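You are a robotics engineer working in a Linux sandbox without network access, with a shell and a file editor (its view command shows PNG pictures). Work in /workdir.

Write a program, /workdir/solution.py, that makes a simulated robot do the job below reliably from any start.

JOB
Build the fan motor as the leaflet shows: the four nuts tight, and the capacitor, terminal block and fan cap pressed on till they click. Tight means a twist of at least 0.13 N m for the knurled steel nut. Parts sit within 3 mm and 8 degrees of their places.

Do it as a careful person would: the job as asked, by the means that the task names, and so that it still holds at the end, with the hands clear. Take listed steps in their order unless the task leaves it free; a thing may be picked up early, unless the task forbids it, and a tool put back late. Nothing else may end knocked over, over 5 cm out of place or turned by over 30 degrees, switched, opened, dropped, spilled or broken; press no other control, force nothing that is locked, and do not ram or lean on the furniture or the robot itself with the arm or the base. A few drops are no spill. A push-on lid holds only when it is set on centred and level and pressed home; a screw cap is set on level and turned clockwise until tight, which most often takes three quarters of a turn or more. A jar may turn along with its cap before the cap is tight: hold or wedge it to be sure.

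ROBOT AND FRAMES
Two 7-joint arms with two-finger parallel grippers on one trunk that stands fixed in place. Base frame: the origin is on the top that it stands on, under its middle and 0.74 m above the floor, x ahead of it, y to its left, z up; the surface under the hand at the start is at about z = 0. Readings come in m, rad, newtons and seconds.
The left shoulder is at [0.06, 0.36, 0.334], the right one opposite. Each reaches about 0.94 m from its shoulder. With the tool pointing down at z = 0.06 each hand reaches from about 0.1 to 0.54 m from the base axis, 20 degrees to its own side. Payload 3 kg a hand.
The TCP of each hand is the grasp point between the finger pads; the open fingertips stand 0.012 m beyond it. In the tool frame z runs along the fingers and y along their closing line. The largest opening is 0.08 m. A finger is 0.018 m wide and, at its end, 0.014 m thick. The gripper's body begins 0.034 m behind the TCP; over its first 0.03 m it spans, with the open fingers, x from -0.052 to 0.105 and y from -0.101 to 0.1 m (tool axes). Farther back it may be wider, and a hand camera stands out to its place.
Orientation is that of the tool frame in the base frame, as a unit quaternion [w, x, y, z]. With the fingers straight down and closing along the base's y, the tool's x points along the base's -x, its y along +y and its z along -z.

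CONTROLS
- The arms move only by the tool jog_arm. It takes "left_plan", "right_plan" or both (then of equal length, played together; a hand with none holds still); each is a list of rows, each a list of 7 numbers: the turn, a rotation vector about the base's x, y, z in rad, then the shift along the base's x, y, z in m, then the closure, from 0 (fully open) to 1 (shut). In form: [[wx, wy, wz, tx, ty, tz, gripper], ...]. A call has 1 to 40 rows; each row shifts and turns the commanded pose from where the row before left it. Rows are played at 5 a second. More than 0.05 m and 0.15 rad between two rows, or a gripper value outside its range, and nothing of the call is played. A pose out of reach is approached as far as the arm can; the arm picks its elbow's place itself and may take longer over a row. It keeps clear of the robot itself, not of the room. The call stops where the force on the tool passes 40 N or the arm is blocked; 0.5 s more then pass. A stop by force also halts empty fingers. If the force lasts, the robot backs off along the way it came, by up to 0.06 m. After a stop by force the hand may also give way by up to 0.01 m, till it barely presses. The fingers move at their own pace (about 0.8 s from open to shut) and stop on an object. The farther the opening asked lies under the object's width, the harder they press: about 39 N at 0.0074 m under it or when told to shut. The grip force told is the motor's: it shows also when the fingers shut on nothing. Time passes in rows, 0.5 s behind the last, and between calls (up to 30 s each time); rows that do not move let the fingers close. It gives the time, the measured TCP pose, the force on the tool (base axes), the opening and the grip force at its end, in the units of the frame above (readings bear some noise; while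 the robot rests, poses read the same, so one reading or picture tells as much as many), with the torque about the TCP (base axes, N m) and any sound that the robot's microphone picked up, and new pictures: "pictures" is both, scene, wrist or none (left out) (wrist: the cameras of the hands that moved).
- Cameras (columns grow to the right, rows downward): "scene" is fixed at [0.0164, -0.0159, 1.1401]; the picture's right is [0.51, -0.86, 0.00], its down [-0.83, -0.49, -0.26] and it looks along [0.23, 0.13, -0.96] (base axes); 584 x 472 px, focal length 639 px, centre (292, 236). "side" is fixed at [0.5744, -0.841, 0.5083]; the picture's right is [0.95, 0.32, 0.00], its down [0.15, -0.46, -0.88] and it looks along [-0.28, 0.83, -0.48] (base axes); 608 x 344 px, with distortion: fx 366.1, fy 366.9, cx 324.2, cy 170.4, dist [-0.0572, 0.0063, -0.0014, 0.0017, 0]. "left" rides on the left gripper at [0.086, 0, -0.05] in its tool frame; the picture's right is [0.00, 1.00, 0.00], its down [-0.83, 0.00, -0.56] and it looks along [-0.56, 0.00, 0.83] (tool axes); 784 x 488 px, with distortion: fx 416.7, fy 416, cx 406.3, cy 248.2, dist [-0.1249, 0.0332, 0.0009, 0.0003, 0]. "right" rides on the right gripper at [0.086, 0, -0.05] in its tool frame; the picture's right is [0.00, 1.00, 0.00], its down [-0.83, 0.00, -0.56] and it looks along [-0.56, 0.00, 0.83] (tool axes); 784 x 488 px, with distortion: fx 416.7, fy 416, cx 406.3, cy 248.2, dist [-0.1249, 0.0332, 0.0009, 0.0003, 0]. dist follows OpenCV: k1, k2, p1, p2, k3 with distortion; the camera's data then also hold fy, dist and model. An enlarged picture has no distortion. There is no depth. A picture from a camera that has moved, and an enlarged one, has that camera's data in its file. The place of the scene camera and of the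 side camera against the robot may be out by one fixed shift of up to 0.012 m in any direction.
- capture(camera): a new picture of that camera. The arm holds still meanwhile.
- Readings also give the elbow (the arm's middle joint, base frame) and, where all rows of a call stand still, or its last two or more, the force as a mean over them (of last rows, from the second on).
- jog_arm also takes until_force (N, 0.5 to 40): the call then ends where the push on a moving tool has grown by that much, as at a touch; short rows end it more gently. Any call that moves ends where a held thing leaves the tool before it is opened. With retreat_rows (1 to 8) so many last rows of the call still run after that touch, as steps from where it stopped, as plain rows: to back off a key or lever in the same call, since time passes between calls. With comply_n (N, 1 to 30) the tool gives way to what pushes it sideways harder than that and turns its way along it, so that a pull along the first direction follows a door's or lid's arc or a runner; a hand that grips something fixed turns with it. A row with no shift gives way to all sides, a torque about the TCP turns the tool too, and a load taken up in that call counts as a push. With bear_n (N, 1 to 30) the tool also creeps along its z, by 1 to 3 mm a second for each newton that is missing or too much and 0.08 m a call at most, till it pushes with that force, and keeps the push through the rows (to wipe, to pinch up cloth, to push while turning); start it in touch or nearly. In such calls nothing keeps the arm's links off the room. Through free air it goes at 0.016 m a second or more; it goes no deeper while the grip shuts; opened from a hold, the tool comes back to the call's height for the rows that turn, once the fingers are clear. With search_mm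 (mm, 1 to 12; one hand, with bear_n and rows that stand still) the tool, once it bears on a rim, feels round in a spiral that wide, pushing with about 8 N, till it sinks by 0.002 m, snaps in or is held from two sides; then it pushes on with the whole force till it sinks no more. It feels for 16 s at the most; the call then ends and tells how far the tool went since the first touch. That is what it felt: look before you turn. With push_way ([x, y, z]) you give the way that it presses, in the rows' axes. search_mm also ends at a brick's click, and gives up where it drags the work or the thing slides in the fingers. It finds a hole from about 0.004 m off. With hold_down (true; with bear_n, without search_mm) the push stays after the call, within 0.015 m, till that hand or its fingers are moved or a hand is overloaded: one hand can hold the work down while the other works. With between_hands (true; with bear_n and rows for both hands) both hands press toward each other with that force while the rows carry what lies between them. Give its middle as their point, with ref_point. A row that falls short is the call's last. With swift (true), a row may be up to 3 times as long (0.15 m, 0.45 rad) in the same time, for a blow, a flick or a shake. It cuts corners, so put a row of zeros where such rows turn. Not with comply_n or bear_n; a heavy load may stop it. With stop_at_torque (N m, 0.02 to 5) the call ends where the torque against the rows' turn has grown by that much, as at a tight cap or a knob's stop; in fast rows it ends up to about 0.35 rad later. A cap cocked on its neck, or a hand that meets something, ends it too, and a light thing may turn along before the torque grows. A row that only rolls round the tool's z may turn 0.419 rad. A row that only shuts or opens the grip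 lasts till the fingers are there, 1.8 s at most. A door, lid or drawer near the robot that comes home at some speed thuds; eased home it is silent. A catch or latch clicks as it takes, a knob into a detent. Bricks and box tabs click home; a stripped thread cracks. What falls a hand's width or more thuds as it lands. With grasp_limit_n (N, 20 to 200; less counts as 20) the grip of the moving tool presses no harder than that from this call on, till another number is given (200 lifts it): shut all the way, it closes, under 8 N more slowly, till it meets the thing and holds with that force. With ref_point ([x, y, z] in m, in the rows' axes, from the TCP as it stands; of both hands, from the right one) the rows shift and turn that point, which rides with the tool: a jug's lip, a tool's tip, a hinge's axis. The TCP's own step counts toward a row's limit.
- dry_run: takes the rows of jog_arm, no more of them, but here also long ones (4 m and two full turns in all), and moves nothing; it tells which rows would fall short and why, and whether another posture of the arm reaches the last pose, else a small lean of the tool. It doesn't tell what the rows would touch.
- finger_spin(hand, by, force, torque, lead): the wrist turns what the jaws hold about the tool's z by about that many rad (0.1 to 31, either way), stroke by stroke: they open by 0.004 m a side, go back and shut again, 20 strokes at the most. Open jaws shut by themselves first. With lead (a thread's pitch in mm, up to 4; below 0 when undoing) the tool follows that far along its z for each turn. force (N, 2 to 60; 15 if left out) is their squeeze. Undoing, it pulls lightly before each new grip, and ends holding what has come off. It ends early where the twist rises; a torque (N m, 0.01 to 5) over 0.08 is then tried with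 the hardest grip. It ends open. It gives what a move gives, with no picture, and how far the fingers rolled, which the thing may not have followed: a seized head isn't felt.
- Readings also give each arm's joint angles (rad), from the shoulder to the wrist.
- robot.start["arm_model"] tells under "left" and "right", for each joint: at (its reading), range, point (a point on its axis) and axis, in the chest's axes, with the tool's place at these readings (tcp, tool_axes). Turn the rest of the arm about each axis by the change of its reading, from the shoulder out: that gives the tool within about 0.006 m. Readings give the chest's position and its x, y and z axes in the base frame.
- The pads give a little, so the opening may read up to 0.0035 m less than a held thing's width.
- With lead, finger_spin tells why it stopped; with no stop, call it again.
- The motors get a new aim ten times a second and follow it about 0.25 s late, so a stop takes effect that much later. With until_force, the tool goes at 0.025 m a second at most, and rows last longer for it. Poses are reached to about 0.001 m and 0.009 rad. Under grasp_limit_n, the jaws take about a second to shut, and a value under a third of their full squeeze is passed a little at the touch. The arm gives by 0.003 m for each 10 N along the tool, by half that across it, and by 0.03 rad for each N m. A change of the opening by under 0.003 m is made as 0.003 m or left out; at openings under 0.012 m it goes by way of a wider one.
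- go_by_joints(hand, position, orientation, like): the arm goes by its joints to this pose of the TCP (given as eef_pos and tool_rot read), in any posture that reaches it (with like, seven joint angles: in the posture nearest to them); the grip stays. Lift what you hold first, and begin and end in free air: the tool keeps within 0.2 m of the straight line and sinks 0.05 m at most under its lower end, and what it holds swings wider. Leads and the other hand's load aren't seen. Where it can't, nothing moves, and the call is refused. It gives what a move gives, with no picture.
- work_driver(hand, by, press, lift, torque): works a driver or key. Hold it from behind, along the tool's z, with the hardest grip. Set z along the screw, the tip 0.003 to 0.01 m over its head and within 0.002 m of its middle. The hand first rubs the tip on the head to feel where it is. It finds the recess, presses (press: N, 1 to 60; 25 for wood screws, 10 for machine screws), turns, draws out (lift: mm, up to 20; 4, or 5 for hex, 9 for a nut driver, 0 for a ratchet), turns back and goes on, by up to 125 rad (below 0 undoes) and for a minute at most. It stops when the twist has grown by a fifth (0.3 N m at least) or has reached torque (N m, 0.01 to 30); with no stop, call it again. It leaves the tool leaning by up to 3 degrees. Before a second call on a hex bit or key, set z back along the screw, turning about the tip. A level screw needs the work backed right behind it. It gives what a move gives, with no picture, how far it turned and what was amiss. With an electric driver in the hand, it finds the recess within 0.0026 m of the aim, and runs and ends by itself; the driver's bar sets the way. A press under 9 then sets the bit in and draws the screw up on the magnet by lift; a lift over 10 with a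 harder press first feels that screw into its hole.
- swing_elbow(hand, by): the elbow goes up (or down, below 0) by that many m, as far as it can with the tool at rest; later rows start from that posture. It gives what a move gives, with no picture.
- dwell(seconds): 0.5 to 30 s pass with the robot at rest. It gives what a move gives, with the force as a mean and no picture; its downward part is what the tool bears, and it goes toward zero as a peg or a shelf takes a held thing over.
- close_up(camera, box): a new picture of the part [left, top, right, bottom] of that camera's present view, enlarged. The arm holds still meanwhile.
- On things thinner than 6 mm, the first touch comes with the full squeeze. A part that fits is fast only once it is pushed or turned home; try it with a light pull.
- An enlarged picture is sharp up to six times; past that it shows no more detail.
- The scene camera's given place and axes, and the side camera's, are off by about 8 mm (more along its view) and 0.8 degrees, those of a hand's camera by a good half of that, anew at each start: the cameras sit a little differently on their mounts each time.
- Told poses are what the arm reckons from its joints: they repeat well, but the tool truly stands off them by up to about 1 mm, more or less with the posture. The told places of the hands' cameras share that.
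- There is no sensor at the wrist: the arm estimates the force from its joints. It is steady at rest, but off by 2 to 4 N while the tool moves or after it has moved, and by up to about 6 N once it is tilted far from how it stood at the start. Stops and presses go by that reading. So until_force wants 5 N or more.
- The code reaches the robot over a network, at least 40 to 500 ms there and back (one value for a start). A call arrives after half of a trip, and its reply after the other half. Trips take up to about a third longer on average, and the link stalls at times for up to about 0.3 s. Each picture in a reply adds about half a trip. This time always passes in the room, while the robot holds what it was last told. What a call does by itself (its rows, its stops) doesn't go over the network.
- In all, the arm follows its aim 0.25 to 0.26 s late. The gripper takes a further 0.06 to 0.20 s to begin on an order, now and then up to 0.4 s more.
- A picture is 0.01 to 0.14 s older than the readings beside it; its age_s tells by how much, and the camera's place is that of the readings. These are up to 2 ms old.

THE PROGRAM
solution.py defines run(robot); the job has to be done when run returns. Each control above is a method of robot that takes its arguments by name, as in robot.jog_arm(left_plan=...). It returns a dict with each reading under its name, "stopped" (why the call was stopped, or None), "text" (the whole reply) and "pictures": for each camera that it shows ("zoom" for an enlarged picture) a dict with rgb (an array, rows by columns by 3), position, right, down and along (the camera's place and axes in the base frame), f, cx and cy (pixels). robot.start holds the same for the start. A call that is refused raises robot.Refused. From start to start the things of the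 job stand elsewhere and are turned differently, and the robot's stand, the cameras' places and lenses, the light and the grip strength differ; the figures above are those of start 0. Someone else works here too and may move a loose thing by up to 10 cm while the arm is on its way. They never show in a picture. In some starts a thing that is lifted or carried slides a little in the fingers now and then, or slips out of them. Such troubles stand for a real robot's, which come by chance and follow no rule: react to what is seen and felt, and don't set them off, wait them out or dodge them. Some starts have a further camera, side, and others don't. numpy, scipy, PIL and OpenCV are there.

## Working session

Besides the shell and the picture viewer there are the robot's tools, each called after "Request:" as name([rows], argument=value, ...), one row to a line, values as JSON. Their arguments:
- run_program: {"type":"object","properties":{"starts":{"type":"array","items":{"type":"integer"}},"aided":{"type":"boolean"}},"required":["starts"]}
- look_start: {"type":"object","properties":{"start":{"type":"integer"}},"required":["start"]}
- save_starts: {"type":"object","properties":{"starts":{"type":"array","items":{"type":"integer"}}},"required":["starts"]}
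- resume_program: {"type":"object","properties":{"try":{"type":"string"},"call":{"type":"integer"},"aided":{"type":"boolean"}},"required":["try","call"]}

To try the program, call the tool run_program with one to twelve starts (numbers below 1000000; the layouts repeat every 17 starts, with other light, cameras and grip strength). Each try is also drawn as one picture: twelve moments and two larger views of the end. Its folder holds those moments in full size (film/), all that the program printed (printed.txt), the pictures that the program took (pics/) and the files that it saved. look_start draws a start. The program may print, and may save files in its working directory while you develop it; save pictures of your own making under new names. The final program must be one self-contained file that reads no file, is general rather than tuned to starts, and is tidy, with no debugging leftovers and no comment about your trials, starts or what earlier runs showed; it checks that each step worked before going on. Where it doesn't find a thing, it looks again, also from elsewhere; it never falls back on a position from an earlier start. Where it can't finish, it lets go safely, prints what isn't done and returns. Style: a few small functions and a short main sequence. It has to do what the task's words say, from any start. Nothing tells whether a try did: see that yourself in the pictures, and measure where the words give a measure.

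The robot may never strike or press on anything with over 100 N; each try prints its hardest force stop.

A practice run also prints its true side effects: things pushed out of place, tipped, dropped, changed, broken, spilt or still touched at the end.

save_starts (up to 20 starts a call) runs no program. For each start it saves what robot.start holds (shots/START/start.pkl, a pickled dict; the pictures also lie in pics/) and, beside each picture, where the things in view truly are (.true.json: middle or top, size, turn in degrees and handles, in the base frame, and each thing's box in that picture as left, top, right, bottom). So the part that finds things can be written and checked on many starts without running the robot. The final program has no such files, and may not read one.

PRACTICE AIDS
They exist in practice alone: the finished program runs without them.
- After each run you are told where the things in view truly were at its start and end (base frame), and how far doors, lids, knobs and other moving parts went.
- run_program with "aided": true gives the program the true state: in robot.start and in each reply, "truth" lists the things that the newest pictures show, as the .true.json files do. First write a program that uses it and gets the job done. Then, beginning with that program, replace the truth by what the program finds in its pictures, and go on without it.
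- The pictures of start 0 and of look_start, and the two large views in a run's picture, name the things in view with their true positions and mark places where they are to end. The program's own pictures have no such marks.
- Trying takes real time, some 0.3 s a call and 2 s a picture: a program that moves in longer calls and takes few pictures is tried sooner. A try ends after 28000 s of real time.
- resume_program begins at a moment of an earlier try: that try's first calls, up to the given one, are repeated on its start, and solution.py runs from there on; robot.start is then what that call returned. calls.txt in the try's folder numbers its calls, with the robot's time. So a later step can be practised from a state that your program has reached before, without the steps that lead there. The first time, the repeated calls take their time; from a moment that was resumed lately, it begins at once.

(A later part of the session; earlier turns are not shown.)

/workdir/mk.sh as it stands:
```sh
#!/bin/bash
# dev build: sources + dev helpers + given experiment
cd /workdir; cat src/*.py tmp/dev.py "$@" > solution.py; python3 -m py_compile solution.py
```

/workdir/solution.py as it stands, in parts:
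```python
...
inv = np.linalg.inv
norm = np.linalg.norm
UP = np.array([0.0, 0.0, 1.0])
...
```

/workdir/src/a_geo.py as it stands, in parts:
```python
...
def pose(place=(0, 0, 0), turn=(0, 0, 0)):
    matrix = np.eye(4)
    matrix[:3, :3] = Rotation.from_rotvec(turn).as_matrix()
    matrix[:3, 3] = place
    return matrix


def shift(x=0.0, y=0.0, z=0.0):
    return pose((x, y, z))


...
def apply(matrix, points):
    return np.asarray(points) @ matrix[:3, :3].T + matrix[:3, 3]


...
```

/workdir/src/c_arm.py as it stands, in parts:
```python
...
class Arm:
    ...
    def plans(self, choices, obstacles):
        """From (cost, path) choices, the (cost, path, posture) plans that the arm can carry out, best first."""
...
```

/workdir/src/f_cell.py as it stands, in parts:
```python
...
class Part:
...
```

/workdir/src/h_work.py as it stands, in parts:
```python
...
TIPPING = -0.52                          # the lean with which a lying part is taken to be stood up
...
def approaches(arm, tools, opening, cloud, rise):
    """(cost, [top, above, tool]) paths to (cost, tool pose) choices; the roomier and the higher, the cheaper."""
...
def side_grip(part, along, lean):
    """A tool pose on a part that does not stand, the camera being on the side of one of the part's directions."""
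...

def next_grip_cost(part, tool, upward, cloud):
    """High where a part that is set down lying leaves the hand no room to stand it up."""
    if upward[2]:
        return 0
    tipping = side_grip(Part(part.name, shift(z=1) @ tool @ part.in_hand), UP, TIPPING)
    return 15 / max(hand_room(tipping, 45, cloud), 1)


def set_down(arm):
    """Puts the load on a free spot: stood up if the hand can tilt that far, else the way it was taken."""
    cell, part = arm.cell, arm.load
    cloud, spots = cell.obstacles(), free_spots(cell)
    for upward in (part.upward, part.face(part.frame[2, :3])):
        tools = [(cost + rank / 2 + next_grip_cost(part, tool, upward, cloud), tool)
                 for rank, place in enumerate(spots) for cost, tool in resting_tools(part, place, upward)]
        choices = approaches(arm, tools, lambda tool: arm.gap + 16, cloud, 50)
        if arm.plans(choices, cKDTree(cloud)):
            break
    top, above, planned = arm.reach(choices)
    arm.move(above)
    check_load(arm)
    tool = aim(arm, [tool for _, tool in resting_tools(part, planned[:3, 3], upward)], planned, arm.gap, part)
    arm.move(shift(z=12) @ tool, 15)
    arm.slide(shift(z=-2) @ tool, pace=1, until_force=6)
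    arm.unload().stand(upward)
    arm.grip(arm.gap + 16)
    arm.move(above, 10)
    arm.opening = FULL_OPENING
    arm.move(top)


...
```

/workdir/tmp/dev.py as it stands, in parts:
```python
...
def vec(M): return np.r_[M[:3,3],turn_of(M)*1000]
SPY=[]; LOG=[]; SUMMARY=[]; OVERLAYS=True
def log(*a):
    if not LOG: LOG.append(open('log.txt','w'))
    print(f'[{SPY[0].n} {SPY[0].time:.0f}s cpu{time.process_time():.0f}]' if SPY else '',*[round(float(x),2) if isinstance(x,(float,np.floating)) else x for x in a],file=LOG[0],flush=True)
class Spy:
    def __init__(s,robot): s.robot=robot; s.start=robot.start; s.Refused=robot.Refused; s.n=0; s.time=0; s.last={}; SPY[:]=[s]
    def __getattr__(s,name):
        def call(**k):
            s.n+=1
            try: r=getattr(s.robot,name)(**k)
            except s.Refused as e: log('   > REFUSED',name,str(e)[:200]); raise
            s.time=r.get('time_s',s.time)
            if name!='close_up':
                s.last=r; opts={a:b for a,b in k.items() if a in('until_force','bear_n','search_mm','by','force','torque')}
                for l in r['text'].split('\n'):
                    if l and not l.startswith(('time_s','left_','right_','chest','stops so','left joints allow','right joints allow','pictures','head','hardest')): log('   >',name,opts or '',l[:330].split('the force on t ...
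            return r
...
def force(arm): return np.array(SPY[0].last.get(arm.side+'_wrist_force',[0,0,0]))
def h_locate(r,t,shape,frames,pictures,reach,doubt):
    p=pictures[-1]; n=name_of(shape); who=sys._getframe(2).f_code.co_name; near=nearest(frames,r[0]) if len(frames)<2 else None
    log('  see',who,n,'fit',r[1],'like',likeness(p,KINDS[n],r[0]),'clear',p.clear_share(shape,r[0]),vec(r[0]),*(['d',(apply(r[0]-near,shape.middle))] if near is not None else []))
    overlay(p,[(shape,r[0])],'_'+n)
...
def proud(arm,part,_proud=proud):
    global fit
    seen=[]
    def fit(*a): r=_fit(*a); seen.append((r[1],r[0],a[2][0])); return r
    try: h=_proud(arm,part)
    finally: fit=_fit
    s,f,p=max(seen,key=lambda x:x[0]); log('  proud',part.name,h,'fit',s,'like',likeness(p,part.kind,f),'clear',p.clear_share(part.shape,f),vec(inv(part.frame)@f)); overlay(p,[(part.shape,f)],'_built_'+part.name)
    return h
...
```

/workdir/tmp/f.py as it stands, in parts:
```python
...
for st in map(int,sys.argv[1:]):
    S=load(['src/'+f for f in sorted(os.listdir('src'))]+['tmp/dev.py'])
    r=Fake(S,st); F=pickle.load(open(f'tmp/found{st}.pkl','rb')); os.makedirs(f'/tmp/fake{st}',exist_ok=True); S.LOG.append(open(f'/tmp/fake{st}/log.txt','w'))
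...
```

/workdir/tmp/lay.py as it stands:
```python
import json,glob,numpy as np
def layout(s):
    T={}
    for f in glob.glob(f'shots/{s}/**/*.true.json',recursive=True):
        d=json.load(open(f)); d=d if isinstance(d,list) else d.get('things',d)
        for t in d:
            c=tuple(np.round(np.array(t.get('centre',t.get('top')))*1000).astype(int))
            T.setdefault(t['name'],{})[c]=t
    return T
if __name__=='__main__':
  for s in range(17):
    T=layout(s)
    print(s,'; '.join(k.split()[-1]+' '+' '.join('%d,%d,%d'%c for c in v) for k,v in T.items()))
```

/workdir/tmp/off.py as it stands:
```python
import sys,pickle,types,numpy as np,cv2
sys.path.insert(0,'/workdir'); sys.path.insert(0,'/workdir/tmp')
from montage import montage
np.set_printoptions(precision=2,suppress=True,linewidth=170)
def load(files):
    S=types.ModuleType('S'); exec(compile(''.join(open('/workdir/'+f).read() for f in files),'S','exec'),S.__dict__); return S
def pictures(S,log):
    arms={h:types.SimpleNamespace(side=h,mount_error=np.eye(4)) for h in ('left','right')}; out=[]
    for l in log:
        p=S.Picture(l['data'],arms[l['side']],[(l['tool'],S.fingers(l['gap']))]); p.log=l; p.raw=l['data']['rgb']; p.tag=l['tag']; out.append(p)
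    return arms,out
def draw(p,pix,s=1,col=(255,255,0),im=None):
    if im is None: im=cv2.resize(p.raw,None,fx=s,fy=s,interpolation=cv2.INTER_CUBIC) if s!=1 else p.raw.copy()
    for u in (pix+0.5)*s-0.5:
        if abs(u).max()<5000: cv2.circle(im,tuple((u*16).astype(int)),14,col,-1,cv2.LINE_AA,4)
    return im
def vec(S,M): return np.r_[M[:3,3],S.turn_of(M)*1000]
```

```bash
cd /workdir && python3 - <<'EOF'
p='src/h_work.py'; s=open(p).read()
old=s[s.index("def next_grip_cost"):s.index("def set_down")]
new='''def next_grip_cost(cell, part, tool, cloud):
    """How hard it is to take a part to stand it up, once it has been set down lying from a tool pose."""
    tipping = [(0, side_grip(Part(part.name, shift(z=1) @ tool @ part.in_hand), UP, TIPPING))]
    return min([15] + [plan[0] for arm in cell.arms
                       for plan in arm.plans(approaches(arm, tipping, lambda _: 45, cloud, 60), cKDTree(cloud))])


'''
s=s.replace(old,new)
s=s.replace("""        tools = [(cost + rank / 2 + next_grip_cost(part, tool, upward, cloud), tool)
""","""        tools = [(cost + rank / 2 + (0 if upward[2] else next_grip_cost(cell, part, tool, cloud)), tool)
""")
open(p,'w').write(s)
EOF
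export OMP_NUM_THREADS=1; (FROM=13 timeout 560 python3 tmp/f.py 7 13 3 > /tmp/o1.txt 2>&1 &  timeout 560 python3 tmp/f.py 9 15 4 > /tmp/o2.txt 2>&1; wait); cat /tmp/o1.txt /tmp/o2.txt;  for s in 7 13 3; do grep -E "STEP|PICK|SET|set down|TROUBLE" /tmp/fake$s/log.txt | cut -c1-170 | head -24; done
```

```text
7 The fan motor is built.
calls 242 cpu 73 | 
   hops 85 75s
13 The fan motor is built.
calls 198 cpu 132 | 
   hops 56 62s
3 The fan motor is built.
calls 170 cpu 175 | 
   hops 43 44s
9 The fan motor is built.
calls 515 cpu 171 | 
   hops 132 180s
15 The fan motor is built.
calls 540 cpu 349 | 
   hops 126 181s
[27 0s cpu3] STEP 13 block
[31 0s cpu5] PICK left block [  93.61 -151.45    7.55] top [  92.24 -150.11  210.  ] tool [   93.52  -151.36    17.12  2902.96 -1187.47    19.51] [ 0.14  0.32  1.38  2.32
[39 0s cpu5] SET left
[48 0s cpu19]   set down [205.  -75.    5.4] [-0.  1. -0.]
[52 0s cpu21] PICK right block [205.  -75.    5.4] top [205.    8.2 210. ] tool [ 205.    -67.95   17.   1929.09 1929.09 -513.18] [ 0.97  0.02  0.3   2.35 -0.16  1.28 -3.
[60 0s cpu21] SET right
[69 0s cpu23]   set down [205.   -85.84   8.64] [-0.  0.  1.]
[73 0s cpu24] PICK left block [205.   -85.84   8.64] top [205.   -85.84 210.  ] tool [ 205.    -85.84   20.69    0.   3141.59    0.  ] [ 1.32 -0.05 -0.07  2.48 -0.    0.7
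[95 0s cpu25] STEP 14 capacitor
[98 0s cpu29] PICK right capacitor [ 127.92 -495.46   15.37] top [ 256.37 -532.35  210.  ] tool [  134.1   -497.23    19.83  -326.13 -2316.8   -139.07] [-0.56 -0.16 -0.01
[106 0s cpu29] SET right
[116 0s cpu40]   set down [205.  -81.4  10.5] [-1. -0. -0.]
[122 0s cpu42] PICK right capacitor [205.  -81.4  10.5] top [ 228.99 -123.75  210.  ] tool [  205.     -94.9     17.   -1929.09  1929.09   513.18] [ 1.92 -0.74 -0.92  2.8
[130 0s cpu43] SET right
[145 0s cpu44]   set down [205.  -81.5  22.5] [ 0. -0.  1.]
[149 0s cpu50] PICK left capacitor [205.  -81.5  22.5] top [205.  -81.5 210. ] tool [ 205.    -81.5    44.   1570.95 2720.61   -0.  ] [ 1.16 -0.06  0.09  2.49  0.01  0.71
[168 0s cpu52] STEP 15 fan
[172 0s cpu58] PICK right fan [ 230.9  -576.28    7.68] top [ 261.9  -615.51  210.  ] tool [ 230.9  -576.28   22.68 3045.48  771.12   -0.  ] [-1.87 -0.89  1.08  2.85  0.9
[193 0s cpu59] STEP 16 cap
[197 0s cpu64] PICK right cap [ 175.43 -378.38   18.91] top [ 200.71 -378.38  115.  ] tool [  177.77  -378.38    32.72     0.02 -2341.59     0.01] [ 1.87  0.77 -1.61  2.9
[205 0s cpu64] SET right
[215 0s cpu66]   set down [205.   -77.34   5.  ] [-0. -0.  1.]
[220 0s cpu72] PICK left cap [205.   -77.34   5.  ] top [205.   -77.34 210.  ] tool [ 205.    -77.34   16.   1202.24 2902.45    0.  ] [ 1.18 -0.07  0.07  2.5   0.01  0.71
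[28 0s cpu76] STEP 13 block
[29 0s cpu78] PICK right block [ 371.73 -125.15    9.47] top [ 378.78 -114.42  210.  ] tool [  372.21  -124.42    19.02  1453.93 -2693.34    66.27] [ 0.74 -0.2  -0.07  2.
[37 0s cpu78] SET right
[45 0s cpu90]   set down [205.  -30.    5.4] [-0.  1.  0.]
[47 0s cpu91] PICK right block [205.  -30.    5.4] top [205.   53.2 210. ] tool [ 205.    -22.95   17.   1929.09 1929.09 -513.18] [ 1.19  0.13  0.1   2.2  -0.15  1.32 -3.
[55 0s cpu91] SET right
[64 0s cpu95]   set down [ 199.58 -114.39    8.64] [-0.  0.  1.]
[68 0s cpu96] PICK left block [ 199.58 -114.39    8.64] top [ 199.58 -114.39  210.  ] tool [ 199.58 -114.39   20.69  813.1  3034.55    0.  ] [ 1.33  0.02 -0.05  2.39  0. 
[90 0s cpu96] STEP 14 capacitor
[92 0s cpu101] PICK left capacitor [ 315.69 -338.38   18.35] top [ 314.88 -338.49  210.  ] tool [  315.66  -338.38    22.85 -3134.18  -208.84   -10.4 ] [ 0.69  0.92  0.83
[100 0s cpu101] SET left
[110 0s cpu112]   set down [205.  -30.   10.5] [-1. -0.  0.]
[112 0s cpu114] PICK left capacitor [205.  -30.   10.5] top [ 205.   -116.22  210.  ] tool [  205.     -43.5     17.   -1929.09  1929.09   513.18] [ 1.34  0.3  -0.02  1.9
[120 0s cpu114] SET left
[129 0s cpu115]   set down [201.75 -24.37  22.5 ] [-0. -0.  1.]
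[131 0s cpu118] PICK left capacitor [201.75 -24.37  22.5 ] top [201.75 -24.37 210.  ] tool [ 201.75  -24.37   44.   1202.47 2902.36   -0.  ] [ 1.25 -0.21 -0.03  2.66 -0.0
[150 0s cpu120] STEP 15 fan
[153 0s cpu127] PICK right fan [ 298.28 -475.55    8.11] top [ 343.26 -497.36  210.  ] tool [ 298.28 -475.55   23.11  252.42 3131.44   -0.  ] [-1.41 -0.96  1.09  2.87  0.
[174 0s cpu127] STEP 16 cap
[175 0s cpu131] PICK right cap [ 401.65 -301.78   13.67] top [ 401.65 -301.78  210.  ] tool [  401.65  -301.78    24.67 -2902.45  1202.24     0.  ] [ 0.18 -0.42 -0.02  2.
[28 0s cpu136] STEP 13 block
[29 0s cpu138] PICK right block [184.59  51.46   7.2 ] top [183.03  52.18 210.  ] tool [ 184.48   51.51   17.   3066.47 -670.68   18.5 ] [ 1.25 -0.15  0.04  2.6  -0.01  0
[37 0s cpu139] SET right
[45 0s cpu150]   set down [160.  105.    5.4] [ 0.  1. -0.]
[47 0s cpu151] PICK right block [160.  105.    5.4] top [191.58 159.7  175.  ] tool [ 163.53  111.11   17.   2433.69 1405.09 -647.41] [ 1.16  0.46  0.14  1.82  0.07  1.37
[55 0s cpu151] SET right
[64 0s cpu153]   set down [169.58 -24.39   8.64] [0. 0. 1.]
[66 0s cpu154] PICK right block [169.58 -24.39   8.64] top [169.58 -24.39 210.  ] tool [  169.58   -24.39    20.69 -3034.55   813.1     -0.  ] [ 1.26 -0.4  -0.01  2.84 -0
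[85 0s cpu155] STEP 14 capacitor
[87 0s cpu157] PICK right capacitor [322.24 -54.8   17.47] top [384.76   3.84 210.  ] tool [ 332.16  -45.5    21.66 2650.21 1048.35 -737.78] [ 0.81  0.29  0.02  1.97  0.0
[95 0s cpu157] SET right
[104 0s cpu158]   set down [172.75 -18.9   22.5 ] [ 0. -0.  1.]
[108 0s cpu161] PICK left capacitor [172.75 -18.9   22.5 ] top [172.75 -18.9  210.  ] tool [  172.75   -18.9     44.   -3114.75  -409.77     0.  ] [ 1.28 -0.26  0.01  2.7
[127 0s cpu163] STEP 15 fan
[128 0s cpu165] PICK left fan [ 414.03 -178.64   13.75] top [ 414.03 -178.64  210.  ] tool [ 414.03 -178.64   28.75 2981.68  989.53    0.  ] [ 1.01  0.42 -0.03  1.82  0.0
[147 0s cpu166] STEP 16 cap
[148 0s cpu173] PICK left cap [ 273.96 -115.47   13.05] top [ 273.96 -115.47  210.  ] tool [ 273.96 -115.47   24.05 2720.7  1570.8    -0.  ] [ 1.08  0.09  0.07  2.3  -0.0
```

```bash
cd /workdir && cat tmp/lay.py | head -30; python3 - <<'EOF'
import json,glob
f=sorted(glob.glob('/workdir/shots/3/pics/*.true.json'))
print(f)
d=json.load(open(f[0])); print(json.dumps(d)[:1500])
EOF
ls runs | tail -5; nproc; cat /tmp/o2.txt
```

```text
import json,glob,numpy as np
def layout(s):
    T={}
    for f in glob.glob(f'shots/{s}/**/*.true.json',recursive=True):
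        d=json.load(open(f)); d=d if isinstance(d,list) else d.get('things',d)
        for t in d:
            c=tuple(np.round(np.array(t.get('centre',t.get('top')))*1000).astype(int))
            T.setdefault(t['name'],{})[c]=t
    return T
if __name__=='__main__':
  for s in range(17):
    T=layout(s)
    print(s,'; '.join(k.split()[-1]+' '+' '.join('%d,%d,%d'%c for c in v) for k,v in T.items()))
['/workdir/shots/3/pics/000_left.true.json', '/workdir/shots/3/pics/000_right.true.json', '/workdir/shots/3/pics/000_scene.true.json', '/workdir/shots/3/pics/000_side.true.json']
{"time_s": 0.0, "things": [{"name": "motor base", "centre": [0.34, 0.09, 0.041], "size": [0.18, 0.104, 0.082], "yaw": -90.0, "tilt": 0, "foot_top_z": [0.0, 0.082]}, {"name": "ball bearing", "centre": [0.35, 0.385, 0.017], "size": [0.022, 0.022, 0.007], "yaw": -90.0, "tilt": 0, "foot_top_z": [0.013, 0.02]}, {"name": "ball bearing", "centre": [0.35, 0.305, 0.017], "size": [0.022, 0.022, 0.007], "yaw": -90.0, "tilt": 0, "foot_top_z": [0.013, 0.02]}, {"name": "small wound stator", "centre": [0.396, 0.226, 0.029], "size": [0.058, 0.058, 0.046], "yaw": -95.0, "tilt": 0, "foot_top_z": [0.006, 0.052]}, {"name": "rotor", "centre": [0.206, 0.202, 0.052], "size": [0.029, 0.029, 0.103], "yaw": -177.0, "tilt": 0, "foot_top_z": [0.0, 0.103]}, {"name": "distance sleeve", "centre": [0.27, 0.435, 0.034], "size": [0.012, 0.012, 0.056], "yaw": -90.0, "tilt": 0, "foot_top_z": [0.006, 0.062]}, {"name": "distance sleeve", "centre": [0.27, 0.375, 0.034], "size": [0.012, 0.012, 0.056], "yaw": -90.0, "tilt": 0, "foot_top_z": [0.006, 0.062]}, {"name": "distance sleeve", "centre": [0.27, 0.315, 0.034], "size": [0.012, 0.012, 0.056], "yaw": -90.0, "tilt": 0, "foot_top_z": [0.006, 0.062]}, {"name": "distance sleeve", "centre": [0.27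, 0.255, 0.034], "size": [0.012, 0.012, 0.056], "yaw": -90.0, "tilt": 0, "foot_top_z": [0.006, 0.062]}, {"name": "end shield", "centre": [0.233, -0.343, 0.012], "size": [0.084, 0.084, 0.017], "yaw": 48.0, "tilt": 3, "foot_top_z": [0.0, 0.024]}, {"name": "white fan", "centre": 
021_start2
022_start2
023_start2
024_start2
025_start2
2
9 The fan motor is built.
calls 515 cpu 171 | 
   hops 132 180s
15 The fan motor is built.
calls 540 cpu 349 | 
   hops 126 181s
```

```bash
cd /workdir && python3 - <<'EOF'
p='tmp/dev.py'; s=open(p).read()
s=s.replace("            s.time=r.get('time_s',s.time)\n","            s.time=r.get('time_s',s.time); s.truth=r.get('truth') or []\n")
s=s.replace("s.last={};","s.last={}; s.truth=[]; s.t0=time.time();")
s=s.replace("cpu{time.process_time():.0f}]","cpu{time.process_time():.0f} w{time.time()-SPY[0].t0:.0f}]")
s=s.replace("def h_locate(","""def true_error(n,middle):
    try:
        T=SPY[0].truth; T=T.get('things',[]) if isinstance(T,dict) else T
        c=[(np.array(t['centre'])*1000,t.get('tilt')) for t in T if 'centre' in t and t['name'].split()[-1].startswith(n[:4])]
        c,tilt=min(c,key=lambda c:norm(c[0]-middle)); return f'ERR{(middle-c).round(1)}t{tilt}'
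    except Exception: return ''
def h_locate(""")
s=s.replace("if near is not None else []))","if near is not None else []),true_error(n,apply(r[0],shape.middle)))")
s=s.replace("vec(inv(part.frame)@f)); overlay","vec(inv(part.frame)@f),true_error(part.name,part.middle)); overlay")
open(p,'w').write(s)
EOF
./mk.sh; export OMP_NUM_THREADS=1; FROM=15 python3 tmp/f.py 3
```

```text
3 The fan motor is built.
calls 71 cpu 17 | 
   hops 25 17s
```

Request:
run_program(starts=[17,19,22,23,24,25,27,28], aided=true)

```text
start 17: the program ran to its end; ended at 664 s after 346 calls; force stops 0; side effects: none; picture: runs/026_start17/film.png
truly, at the start (base frame, m): motor base middle [0.358, 0.075, 0.041], turned -84.0 degrees; ball bearing middle [0.334, 0.37, 0.017], turned -88.0 degrees; ball bearing middle [0.337, 0.29, 0.017], turned -88.0 degrees; small wound stator middle [0.492, 0.456, 0.027], turned -51.0 degrees; rotor middle [0.266, 0.526, 0.052], turned 149.0 degrees; distance sleeve middle [0.252, 0.417, 0.034], turned -88.0 degrees; distance sleeve middle [0.255, 0.357, 0.034], turned -88.0 degrees; distance sleeve middle [0.257, 0.297, 0.034], turned -88.0 degrees; distance sleeve middle [0.26, 0.237, 0.034], turned -88.0 degrees; end shield middle [0.435, -0.121, 0.015], turned -90.0 degrees; white fan middle [0.337, -0.405, 0.008], turned 139.0 degrees; knurled steel nut middle [0.327, -0.27, 0.013], turned 160.0 degrees; knurled steel nut middle [0.254, -0.025, 0.007], turned 136.0 degrees; knurled steel nut middle [0.213, 0.055, 0.007], turned 13.0 degrees; knurled steel nut middle [0.265, -0.278, 0.013], turned -90.0 degrees; capacitor middle [0.095, -0.129, 0.013], turned -46.0 degrees
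truly, at the end (base frame, m): motor base middle [0.358, 0.075, 0.041], turned -84.0 degrees; ball bearing middle [0.354, 0.11, 0.021], turned 78.0 degrees; ball bearing middle [0.337, 0.29, 0.017], turned -88.0 degrees; small wound stator middle [0.354, 0.11, 0.041], turned -160.0 degrees; rotor middle [0.354, 0.11, 0.067], turned 98.0 degrees; distance sleeve middle [0.384, 0.147, 0.04], turned -118.0 degrees; distance sleeve middle [0.255, 0.357, 0.034], turned -88.0 degrees; distance sleeve middle [0.391, 0.08, 0.04], turned 117.0 degrees; distance sleeve middle [0.317, 0.14, 0.04], turned -3.0 degrees; end shield middle [0.435, -0.121, 0.015], turned -90.0 degrees; white fan middle [0.337, -0.405, 0.008], turned 139.0 degrees; knurled steel nut middle [0.327, -0.27, 0.013], turned 160.0 degrees; knurled steel nut middle [0.254, -0.025, 0.007], turned 136.0 degrees; knurled steel nut middle [0.213, 0.055, 0.007], turned 13.0 degrees; knurled steel nut middle [0.265, -0.278, 0.013], turned -90.0 degrees; capacitor middle [0.095, -0.129, 0.013], turned -46.0 degrees
Stopped: the fingers met something on the way to the sleeve. Not fitted: sleeve, shield, bearing, nut, nut, nut, nut, block, capacitor, fan, cap.
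calls 346 cpu 189 | 223: it found no way there; nothing moved; 231: the fingers met something on the way to the sleeve; 239: the fingers met something on the way to the sleeve; 247: the fingers met something on the way to the sleeve; 255: the fingers met something on the way to the sleeve; 263: the fingers met something on the way to the sleeve; 271: the fingers met something on the way to the sleeve; 279: the fingers met something on the way to the sleeve; 289: it found no way there; nothing moved; 299: it found no way there; nothing moved; 309: it found no way there; nothing moved; 317: the fingers met something on the way to the sleeve; 325: the fingers met something on the way to the sleeve; 333: the fingers met something on the way to the sleeve; 336: the fingers met something on the way to the sleeve

start 19: the program ran to its end; ended at 1847 s after 614 calls; force stops 3, the hardest at 43 N; side effects: none; picture: runs/026_start19/film.png
truly, at the start (base frame, m): motor base middle [0.36, 0.09, 0.041], turned -98.0 degrees; ball bearing middle [0.35, 0.385, 0.017], turned -90.0 degrees; ball bearing middle [0.35, 0.305, 0.017], turned -90.0 degrees; small wound stator middle [0.394, 0.563, 0.023], turned 147.0 degrees; rotor middle [0.547, 0.369, 0.052], turned -83.0 degrees; distance sleeve middle [0.27, 0.435, 0.034], turned -90.0 degrees; distance sleeve middle [0.27, 0.375, 0.034], turned -90.0 degrees; distance sleeve middle [0.27, 0.315, 0.034], turned -90.0 degrees; distance sleeve middle [0.27, 0.255, 0.034], turned -90.0 degrees; end shield middle [0.421, -0.118, 0.015], turned 78.0 degrees; white fan middle [0.423, -0.291, 0.014], turned 134.0 degrees; knurled steel nut middle [0.227, 0.135, 0.007], turned 74.0 degrees; knurled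 steel nut middle [0.307, -0.274, 0.013], turned 29.0 degrees; knurled steel nut middle [0.17, -0.18, 0.007], turned -167.0 degrees; knurled steel nut middle [0.265, -0.26, 0.013], turned -90.0 degrees; capacitor middle [0.214, -0.16, 0.012], turned -174.0 degrees
truly, at the end (base frame, m): motor base middle [0.333, 0.108, 0.041], turned -113.0 degrees; ball bearing middle [0.347, 0.14, 0.082], turned -86.0 degrees; ball bearing middle [0.347, 0.14, 0.021], turned -100.0 degrees; small wound stator middle [0.347, 0.14, 0.041], turned 90.0 degrees; rotor middle [0.347, 0.14, 0.067], turned -123.0 degrees; distance sleeve middle [0.391, 0.157, 0.04], turned 153.0 degrees; distance sleeve middle [0.302, 0.122, 0.04], turned -57.0 degrees; distance sleeve middle [0.365, 0.095, 0.04], turned 101.0 degrees; distance sleeve middle [0.329, 0.184, 0.04], turned -72.0 degrees; end shield middle [0.347, 0.14, 0.076], turned 67.0 degrees; white fan middle [0.345, 0.14, 0.102], turned 171.0 degrees; knurled steel nut middle [0.329, 0.185, 0.079], turned -28.0 degrees; knurled steel nut middle [0.391, 0.158, 0.079], turned 28.0 degrees; knurled steel nut middle [0.365, 0.095, 0.079], turned 99.0 degrees; knurled steel nut middle [0.302, 0.122, 0.079], turned -77.0 degrees; capacitor middle [0.331, 0.041, 0.037], turned 9.0 degrees
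The fan motor is built.
calls 614 cpu 257 | 311: the bearing is not where it was; 483: the base has been moved; 598: mend cap 4.2; 604: mend cap 3.8

start 22: the program ran to its end; ended at 1523 s after 494 calls; force stops 0; side effects: none; picture: runs/026_start22/film.png
truly, at the start (base frame, m): motor base middle [0.29, -0.01, 0.041], turned -90.0 degrees; ball bearing middle [0.299, 0.293, 0.017], turned -93.0 degrees; small wound stator middle [0.412, 0.079, 0.023], turned -7.0 degrees; rotor middle [0.412, 0.273, 0.058], turned -41.0 degrees; distance sleeve middle [0.222, 0.347, 0.034], turned -93.0 degrees; distance sleeve middle [0.218, 0.287, 0.034], turned -93.0 degrees; distance sleeve middle [0.215, 0.227, 0.034], turned -93.0 degrees; distance sleeve middle [0.212, 0.167, 0.034], turned -93.0 degrees; end shield middle [0.404, -0.067, 0.009], turned 80.0 degrees; white fan middle [0.363, -0.464, 0.008], turned 84.0 degrees; knurled steel nut middle [0.199, -0.111, 0.007], turned -134.0 degrees; knurled steel nut middle [0.199, 0.002, 0.007], turned -142.0 degrees; knurled steel nut middle [0.353, -0.326, 0.013], turned -70.0 degrees; knurled steel nut middle [0.215, -0.36, 0.013], turned -90.0 degrees; capacitor middle [0.103, -0.173, 0.013], turned -42.0 degrees; green terminal block middle [0.109, -0.092, 0.007], turned 119.0 degrees
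truly, at the end (base frame, m): motor base middle [0.284, -0.004, 0.041], turned -93.0 degrees; ball bearing middle [0.286, 0.031, 0.082], turned -7.0 degrees; ball bearing middle [0.286, 0.031, 0.021], turned -29.0 degrees; small wound stator middle [0.285, 0.031, 0.041], turned 8.0 degrees; rotor middle [0.286, 0.031, 0.067], turned -99.0 degrees; distance sleeve middle [0.25, -0.001, 0.04], turned 123.0 degrees; distance sleeve middle [0.321, 0.063, 0.04], turned 176.0 degrees; distance sleeve middle [0.318, -0.004, 0.04], turned 109.0 degrees; distance sleeve middle [0.253, 0.066, 0.04], turned -62.0 degrees; end shield middle [0.286, 0.031, 0.076], turned 87.0 degrees; white fan middle [0.363, -0.464, 0.008], turned 84.0 degrees; knurled steel nut middle [0.318, -0.005, 0.079], turned -115.0 degrees; knurled steel nut middle [0.254, 0.066, 0.079], turned 134.0 degrees; knurled steel nut middle [0.321, 0.063, 0.079], turned -56.0 degrees; knurled steel nut middle [0.25, -0.001, 0.079], turned -145.0 degrees; capacitor middle [0.103, -0.173, 0.013], turned -42.0 degrees
Stopped: it found no way there; nothing moved. Not fitted: block, capacitor, fan, cap.
calls 494 cpu 230 | 213: the fingers met something on the way to the sleeve; 279: stopped in row 2 (right hand): the held thing left the tool;; 423: it found no way there; nothing moved; 428: it found no way there; nothing moved; 433: it found no way there; nothing moved; 438: it found no way there; nothing moved; 443: it found no way there; nothing moved; 448: it found no way there; nothing moved; 453: it found no way there; nothing moved; 458: it found no way there; nothing moved; 463: it found no way there; nothing moved; 468: it found no way there; nothing moved; 473: it found no way there; nothing moved; 478: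 it found no way there; nothing moved; 483: it found no way there; nothing moved; 488: it found no way there; nothing moved; 490: it found no way there; nothing moved

start 23: the program ran to its end; ended at 2096 s after 668 calls; force stops 3, the hardest at 40 N; side effects: none; picture: runs/026_start23/film.png
truly, at the start (base frame, m): motor base middle [0.29, 0.09, 0.041], turned -90.0 degrees; ball bearing middle [0.288, 0.377, 0.017], turned -85.0 degrees; ball bearing middle [0.295, 0.298, 0.017], turned -85.0 degrees; small wound stator middle [0.447, 0.426, 0.027], turned 92.0 degrees; rotor middle [0.37, 0.358, 0.058], turned -162.0 degrees; distance sleeve middle [0.204, 0.421, 0.034], turned -85.0 degrees; distance sleeve middle [0.21, 0.361, 0.034], turned -85.0 degrees; distance sleeve middle [0.215, 0.301, 0.034], turned -85.0 degrees; distance sleeve middle [0.22, 0.241, 0.034], turned -85.0 degrees; end shield middle [0.411, -0.035, 0.014], turned 91.0 degrees; white fan middle [0.385, -0.241, 0.014], turned -90.0 degrees; knurled steel nut middle [0.129, -0.216, 0.007], turned -135.0 degrees; knurled steel nut middle [0.29, -0.234, 0.013], turned -161.0 degrees; knurled steel nut middle [0.152, 0.025, 0.007], turned 16.0 degrees; knurled steel nut middle [0.217, -0.262, 0.013], turned -90.0 degrees; capacitor middle [0.176, 0.151, 0.013], turned -56.0 degrees
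truly, at the end (base frame, m): motor base middle [0.289, 0.09, 0.041], turned -89.0 degrees; ball bearing middle [0.289, 0.125, 0.082], turned -6.0 degrees; ball bearing middle [0.289, 0.125, 0.021], turned 96.0 degrees; small wound stator middle [0.289, 0.125, 0.041], turned 15.0 degrees; rotor middle [0.289, 0.125, 0.067], turned 166.0 degrees; distance sleeve middle [0.255, 0.091, 0.04], turned 170.0 degrees; distance sleeve middle [0.322, 0.159, 0.04], turned -57.0 degrees; distance sleeve middle [0.323, 0.092, 0.04], turned -47.0 degrees; distance sleeve middle [0.254, 0.159, 0.04], turned -95.0 degrees; end shield middle [0.289, 0.125, 0.076], turned 91.0 degrees; white fan middle [0.289, 0.123, 0.102], turned -88.0 degrees; knurled steel nut middle [0.255, 0.091, 0.079], turned -123.0 degrees; knurled steel nut middle [0.323, 0.091, 0.079], turned -166.0 degrees; knurled steel nut middle [0.254, 0.159, 0.079], turned -23.0 degrees; knurled steel nut middle [0.322, 0.159, 0.079], turned 51.0 degrees; capacitor middle [0.314, 0.028, 0.037], turned 38.0 degrees
The fan motor is built.
calls 668 cpu 345 | 210: the sleeve is not seen in the hand; 212: the sleeve is not seen in the hand; 214: the sleeve is not seen in the hand; 378: the nut needs another approach; 513: the block is not where it was; 540: mend block 3.1; 546: mend block 3.1

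start 24: the program ran to its end; ended at 2774 s after 729 calls; force stops 1, the hardest at 40 N; side effects: none; picture: runs/026_start24/film.png
truly, at the start (base frame, m): motor base middle [0.366, -0.097, 0.041], turned -96.0 degrees; ball bearing middle [0.35, 0.185, 0.017], turned -90.0 degrees; ball bearing middle [0.35, 0.105, 0.017], turned -90.0 degrees; small wound stator middle [0.156, -0.002, 0.023], turned -155.0 degrees; rotor middle [0.135, 0.072, 0.052], turned -10.0 degrees; distance sleeve middle [0.27, 0.235, 0.034], turned -90.0 degrees; distance sleeve middle [0.27, 0.175, 0.034], turned -90.0 degrees; distance sleeve middle [0.27, 0.115, 0.034], turned -90.0 degrees; distance sleeve middle [0.27, 0.055, 0.034], turned -90.0 degrees; end shield middle [0.441, -0.473, 0.015], turned -3.0 degrees; white fan middle [0.232, -0.576, 0.008], turned -2.0 degrees; knurled steel nut middle [0.246, -0.13, 0.007], turned -18.0 degrees; knurled steel nut middle [0.275, -0.368, 0.013], turned -170.0 degrees; knurled steel nut middle [0.117, -0.226, 0.007], turned -75.0 degrees; knurled steel nut middle [0.271, -0.454, 0.013], turned -90.0 degrees; capacitor middle [0.127, -0.496, 0.013], turned 165.0 degrees
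truly, at the end (base frame, m): motor base middle [0.36, -0.095, 0.041], turned -99.0 degrees; ball bearing middle [0.365, -0.061, 0.082], turned -164.0 degrees; ball bearing middle [0.365, -0.061, 0.021], turned -113.0 degrees; small wound stator middle [0.366, -0.061, 0.041], turned 133.0 degrees; rotor middle [0.365, -0.061, 0.067], turned -48.0 degrees; distance sleeve middle [0.326, -0.089, 0.04], turned 70.0 degrees; distance sleeve middle [0.404, -0.032, 0.04], turned -109.0 degrees; distance sleeve middle [0.394, -0.099, 0.04], turned 108.0 degrees; distance sleeve middle [0.337, -0.022, 0.04], turned 160.0 degrees; end shield middle [0.365, -0.061, 0.076], turned 81.0 degrees; white fan middle [0.364, -0.061, 0.102], turned -170.0 degrees; knurled steel nut middle [0.337, -0.022, 0.079], turned -41.0 degrees; knurled steel nut middle [0.404, -0.032, 0.079], turned -110.0 degrees; knurled steel nut middle [0.326, -0.089, 0.079], turned 140.0 degrees; knurled steel nut middle [0.394, -0.099, 0.079], turned 102.0 degrees; capacitor middle [0.374, -0.16, 0.036], turned -173.0 degrees
Stopped: the cap is out of reach. Not fitted: cap.
calls 729 cpu 355 | 269: the nut is not where it was; 350: the nut is not where it was; 355: the nut is gone from its place; 371: the nut is not where it was; 385: the left hand fell short; 467: mend nut 2.9; 488: mend nut 3.9; 578: mend block 3.2; 584: mend block 3.2; 694: the cap needs another approach; 697: the cap is out of reach; 699: the cap is out of reach; 701: the cap is out of reach; 703: the cap is out of reach; 705: the cap is out of reach; 707: the cap is out of reach; 709: the cap is out of reach; 711: the cap is out of reach; 713: the cap is out of reach; 715: the cap is out of reach; 717: the cap is out of reach; 719: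 the cap is out of reach; 721: the cap is out of reach; 723: the cap is out of reach

start 25: the program ran to its end; ended at 2276 s after 733 calls; force stops 1, the hardest at 40 N; side effects: none; picture: runs/026_start25/film.png
truly, at the start (base frame, m): motor base middle [0.362, -0.013, 0.041], turned -87.0 degrees; ball bearing middle [0.329, 0.27, 0.017], turned -91.0 degrees; ball bearing middle [0.327, 0.19, 0.017], turned -91.0 degrees; small wound stator middle [0.311, 0.333, 0.029], turned 99.0 degrees; rotor middle [0.526, 0.378, 0.052], turned 175.0 degrees; distance sleeve middle [0.25, 0.322, 0.034], turned -91.0 degrees; distance sleeve middle [0.249, 0.262, 0.034], turned -91.0 degrees; distance sleeve middle [0.247, 0.202, 0.034], turned -91.0 degrees; distance sleeve middle [0.246, 0.142, 0.034], turned -91.0 degrees; end shield middle [0.415, -0.257, 0.015], turned -125.0 degrees; white fan middle [0.444, -0.452, 0.008], turned -149.0 degrees; knurled steel nut middle [0.248, 0.005, 0.007], turned 37.0 degrees; knurled steel nut middle [0.301, -0.289, 0.013], turned 0.0 degrees; knurled steel nut middle [0.165, -0.11, 0.007], turned -128.0 degrees; capacitor middle [0.246, -0.183, 0.018], turned 79.0 degrees; green terminal block middle [0.2, -0.021, 0.007], turned 126.0 degrees
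truly, at the end (base frame, m): motor base middle [0.353, -0.003, 0.041], turned -89.0 degrees; ball bearing middle [0.352, 0.032, 0.082], turned 129.0 degrees; ball bearing middle [0.352, 0.032, 0.021], turned -63.0 degrees; small wound stator middle [0.352, 0.032, 0.041], turned 129.0 degrees; rotor middle [0.352, 0.032, 0.067], turned 124.0 degrees; distance sleeve middle [0.319, -0.002, 0.04], turned -105.0 degrees; distance sleeve middle [0.385, 0.067, 0.04], turned -111.0 degrees; distance sleeve middle [0.386, 0.0, 0.04], turned 128.0 degrees; distance sleeve middle [0.318, 0.066, 0.04], turned -89.0 degrees; end shield middle [0.352, 0.032, 0.076], turned 1.0 degrees; white fan middle [0.351, 0.032, 0.102], turned -156.0 degrees; knurled steel nut middle [0.317, 0.066, 0.079], turned -45.0 degrees; knurled steel nut middle [0.385, 0.067, 0.079], turned -70.0 degrees; knurled steel nut middle [0.387, -0.001, 0.079], turned -55.0 degrees; capacitor middle [0.378, -0.065, 0.037], turned -9.0 degrees; green terminal block middle [0.326, -0.065, 0.025], turned -89.0 degrees
Stopped: the cap does not go in. Not fitted: cap.
calls 733 cpu 349 | 339: the nut is not where it was; 344: the nut is gone from its place; 572: a part slipped out of the fingers; 581: the cap is not where it was; 588: the cap is not where it was; 593: the cap needs another approach; 603: the cap is not where it was; 624: the cap does not go in; 634: the cap does not go in; 644: the cap does not go in; 673: the cap does not go in; 683: the cap does not go in; 693: the cap does not go in; 720: the cap does not go in; 721: the cap does not go in

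start 27: the program ran to its end; ended at 298 s after 132 calls; force stops 0; side effects: none; picture: runs/026_start27/film.png
truly, at the start (base frame, m): motor base middle [0.352, 0.042, 0.041], turned -89.0 degrees; ball bearing middle [0.35, 0.335, 0.017], turned -90.0 degrees; ball bearing middle [0.35, 0.255, 0.017], turned -90.0 degrees; small wound stator middle [0.218, 0.399, 0.027], turned -93.0 degrees; rotor middle [0.151, 0.234, 0.052], turned -128.0 degrees; distance sleeve middle [0.27, 0.385, 0.034], turned -90.0 degrees; distance sleeve middle [0.27, 0.325, 0.034], turned -90.0 degrees; distance sleeve middle [0.27, 0.265, 0.034], turned -90.0 degrees; distance sleeve middle [0.27, 0.205, 0.034], turned -90.0 degrees; end shield middle [0.418, -0.17, 0.015], turned 84.0 degrees; white fan middle [0.37, -0.41, 0.008], turned -166.0 degrees; knurled steel nut middle [0.136, 0.009, 0.007], turned 135.0 degrees; knurled steel nut middle [0.254, 0.08, 0.007], turned -70.0 degrees; knurled steel nut middle [0.262, -0.204, 0.013], turned 142.0 degrees; knurled steel nut middle [0.267, -0.308, 0.013], turned -87.0 degrees; capacitor middle [0.144, -0.229, 0.013], turned -156.0 degrees
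truly, at the end (base frame, m): motor base middle [0.351, 0.042, 0.041], turned -89.0 degrees; ball bearing middle [0.35, 0.335, 0.017], turned -90.0 degrees; ball bearing middle [0.351, 0.077, 0.021], turned -75.0 degrees; small wound stator middle [0.218, 0.399, 0.027], turned -93.0 degrees; rotor middle [0.151, 0.234, 0.052], turned -128.0 degrees; distance sleeve middle [0.27, 0.385, 0.034], turned -90.0 degrees; distance sleeve middle [0.27, 0.325, 0.034], turned -90.0 degrees; distance sleeve middle [0.27, 0.265, 0.034], turned -90.0 degrees; distance sleeve middle [0.27, 0.205, 0.034], turned -90.0 degrees; end shield middle [0.418, -0.17, 0.015], turned 84.0 degrees; white fan middle [0.37, -0.41, 0.008], turned -166.0 degrees; knurled steel nut middle [0.136, 0.009, 0.007], turned 135.0 degrees; knurled steel nut middle [0.254, 0.08, 0.007], turned -70.0 degrees; knurled steel nut middle [0.262, -0.204, 0.013], turned 142.0 degrees; knurled steel nut middle [0.267, -0.308, 0.013], turned -87.0 degrees; capacitor middle [0.144, -0.229, 0.013], turned -156.0 degrees
Stopped: the stator is out of reach. Not fitted: stator, rotor, sleeve, sleeve, sleeve, sleeve, shield, bearing, nut, nut, nut, nut, block, capacitor, fan, cap.
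calls 132 cpu 136 | 98: the fingers met something on the way to the stator; 101: the stator is out of reach; 103: the stator is out of reach; 105: the stator is out of reach; 107: the stator is out of reach; 109: the stator is out of reach; 111: the stator is out of reach; 113: the stator is out of reach; 115: the stator is out of reach; 117: the stator is out of reach; 119: the stator is out of reach; 121: the stator is out of reach; 123: the stator is out of reach; 125: the stator is out of reach; 127: the stator is out of reach

start 28: the program ran to its end; ended at 2280 s after 764 calls; force stops 1, the hardest at 40 N; side effects: none; picture: runs/026_start28/film.png
truly, at the start (base frame, m): motor base middle [0.287, 0.11, 0.041], turned -92.0 degrees; ball bearing middle [0.291, 0.388, 0.017], turned -90.0 degrees; ball bearing middle [0.291, 0.308, 0.017], turned -90.0 degrees; small wound stator middle [0.422, 0.475, 0.028], turned -167.0 degrees; rotor middle [0.398, 0.028, 0.052], turned 129.0 degrees; distance sleeve middle [0.211, 0.438, 0.034], turned -90.0 degrees; distance sleeve middle [0.211, 0.378, 0.034], turned -90.0 degrees; distance sleeve middle [0.211, 0.318, 0.034], turned -90.0 degrees; distance sleeve middle [0.211, 0.258, 0.034], turned -90.0 degrees; end shield middle [0.375, -0.065, 0.015], turned 162.0 degrees; white fan middle [0.329, -0.355, 0.008], turned -52.0 degrees; knurled steel nut middle [0.131, 0.134, 0.007], turned 1.0 degrees; knurled steel nut middle [0.157, 0.086, 0.007], turned -179.0 degrees; knurled steel nut middle [0.179, 0.024, 0.007], turned 134.0 degrees; knurled steel nut middle [0.215, -0.26, 0.013], turned -90.0 degrees; capacitor middle [0.132, -0.186, 0.013], turned -36.0 degrees
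truly, at the end (base frame, m): motor base middle [0.287, 0.109, 0.041], turned -92.0 degrees; ball bearing middle [0.288, 0.144, 0.082], turned 5.0 degrees; ball bearing middle [0.288, 0.144, 0.021], turned 105.0 degrees; small wound stator middle [0.288, 0.144, 0.041], turned 111.0 degrees; rotor middle [0.288, 0.144, 0.067], turned 149.0 degrees; distance sleeve middle [0.252, 0.112, 0.04], turned -152.0 degrees; distance sleeve middle [0.323, 0.177, 0.04], turned -9.0 degrees; distance sleeve middle [0.321, 0.109, 0.04], turned -56.0 degrees; distance sleeve middle [0.255, 0.179, 0.04], turned -133.0 degrees; end shield middle [0.288, 0.144, 0.076], turned 178.0 degrees; white fan middle [0.289, 0.144, 0.102], turned -20.0 degrees; knurled steel nut middle [0.323, 0.177, 0.079], turned -39.0 degrees; knurled steel nut middle [0.321, 0.109, 0.079], turned 146.0 degrees; knurled steel nut middle [0.255, 0.179, 0.079], turned 84.0 degrees; knurled steel nut middle [0.253, 0.111, 0.079], turned 120.0 degrees; capacitor middle [0.309, 0.046, 0.037], turned -58.0 degrees
The fan motor is built.
calls 764 cpu 406 | 193: the sleeve does not go in; 203: the sleeve does not go in; 213: the sleeve does not go in; 686: the capacitor is not where it was
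```

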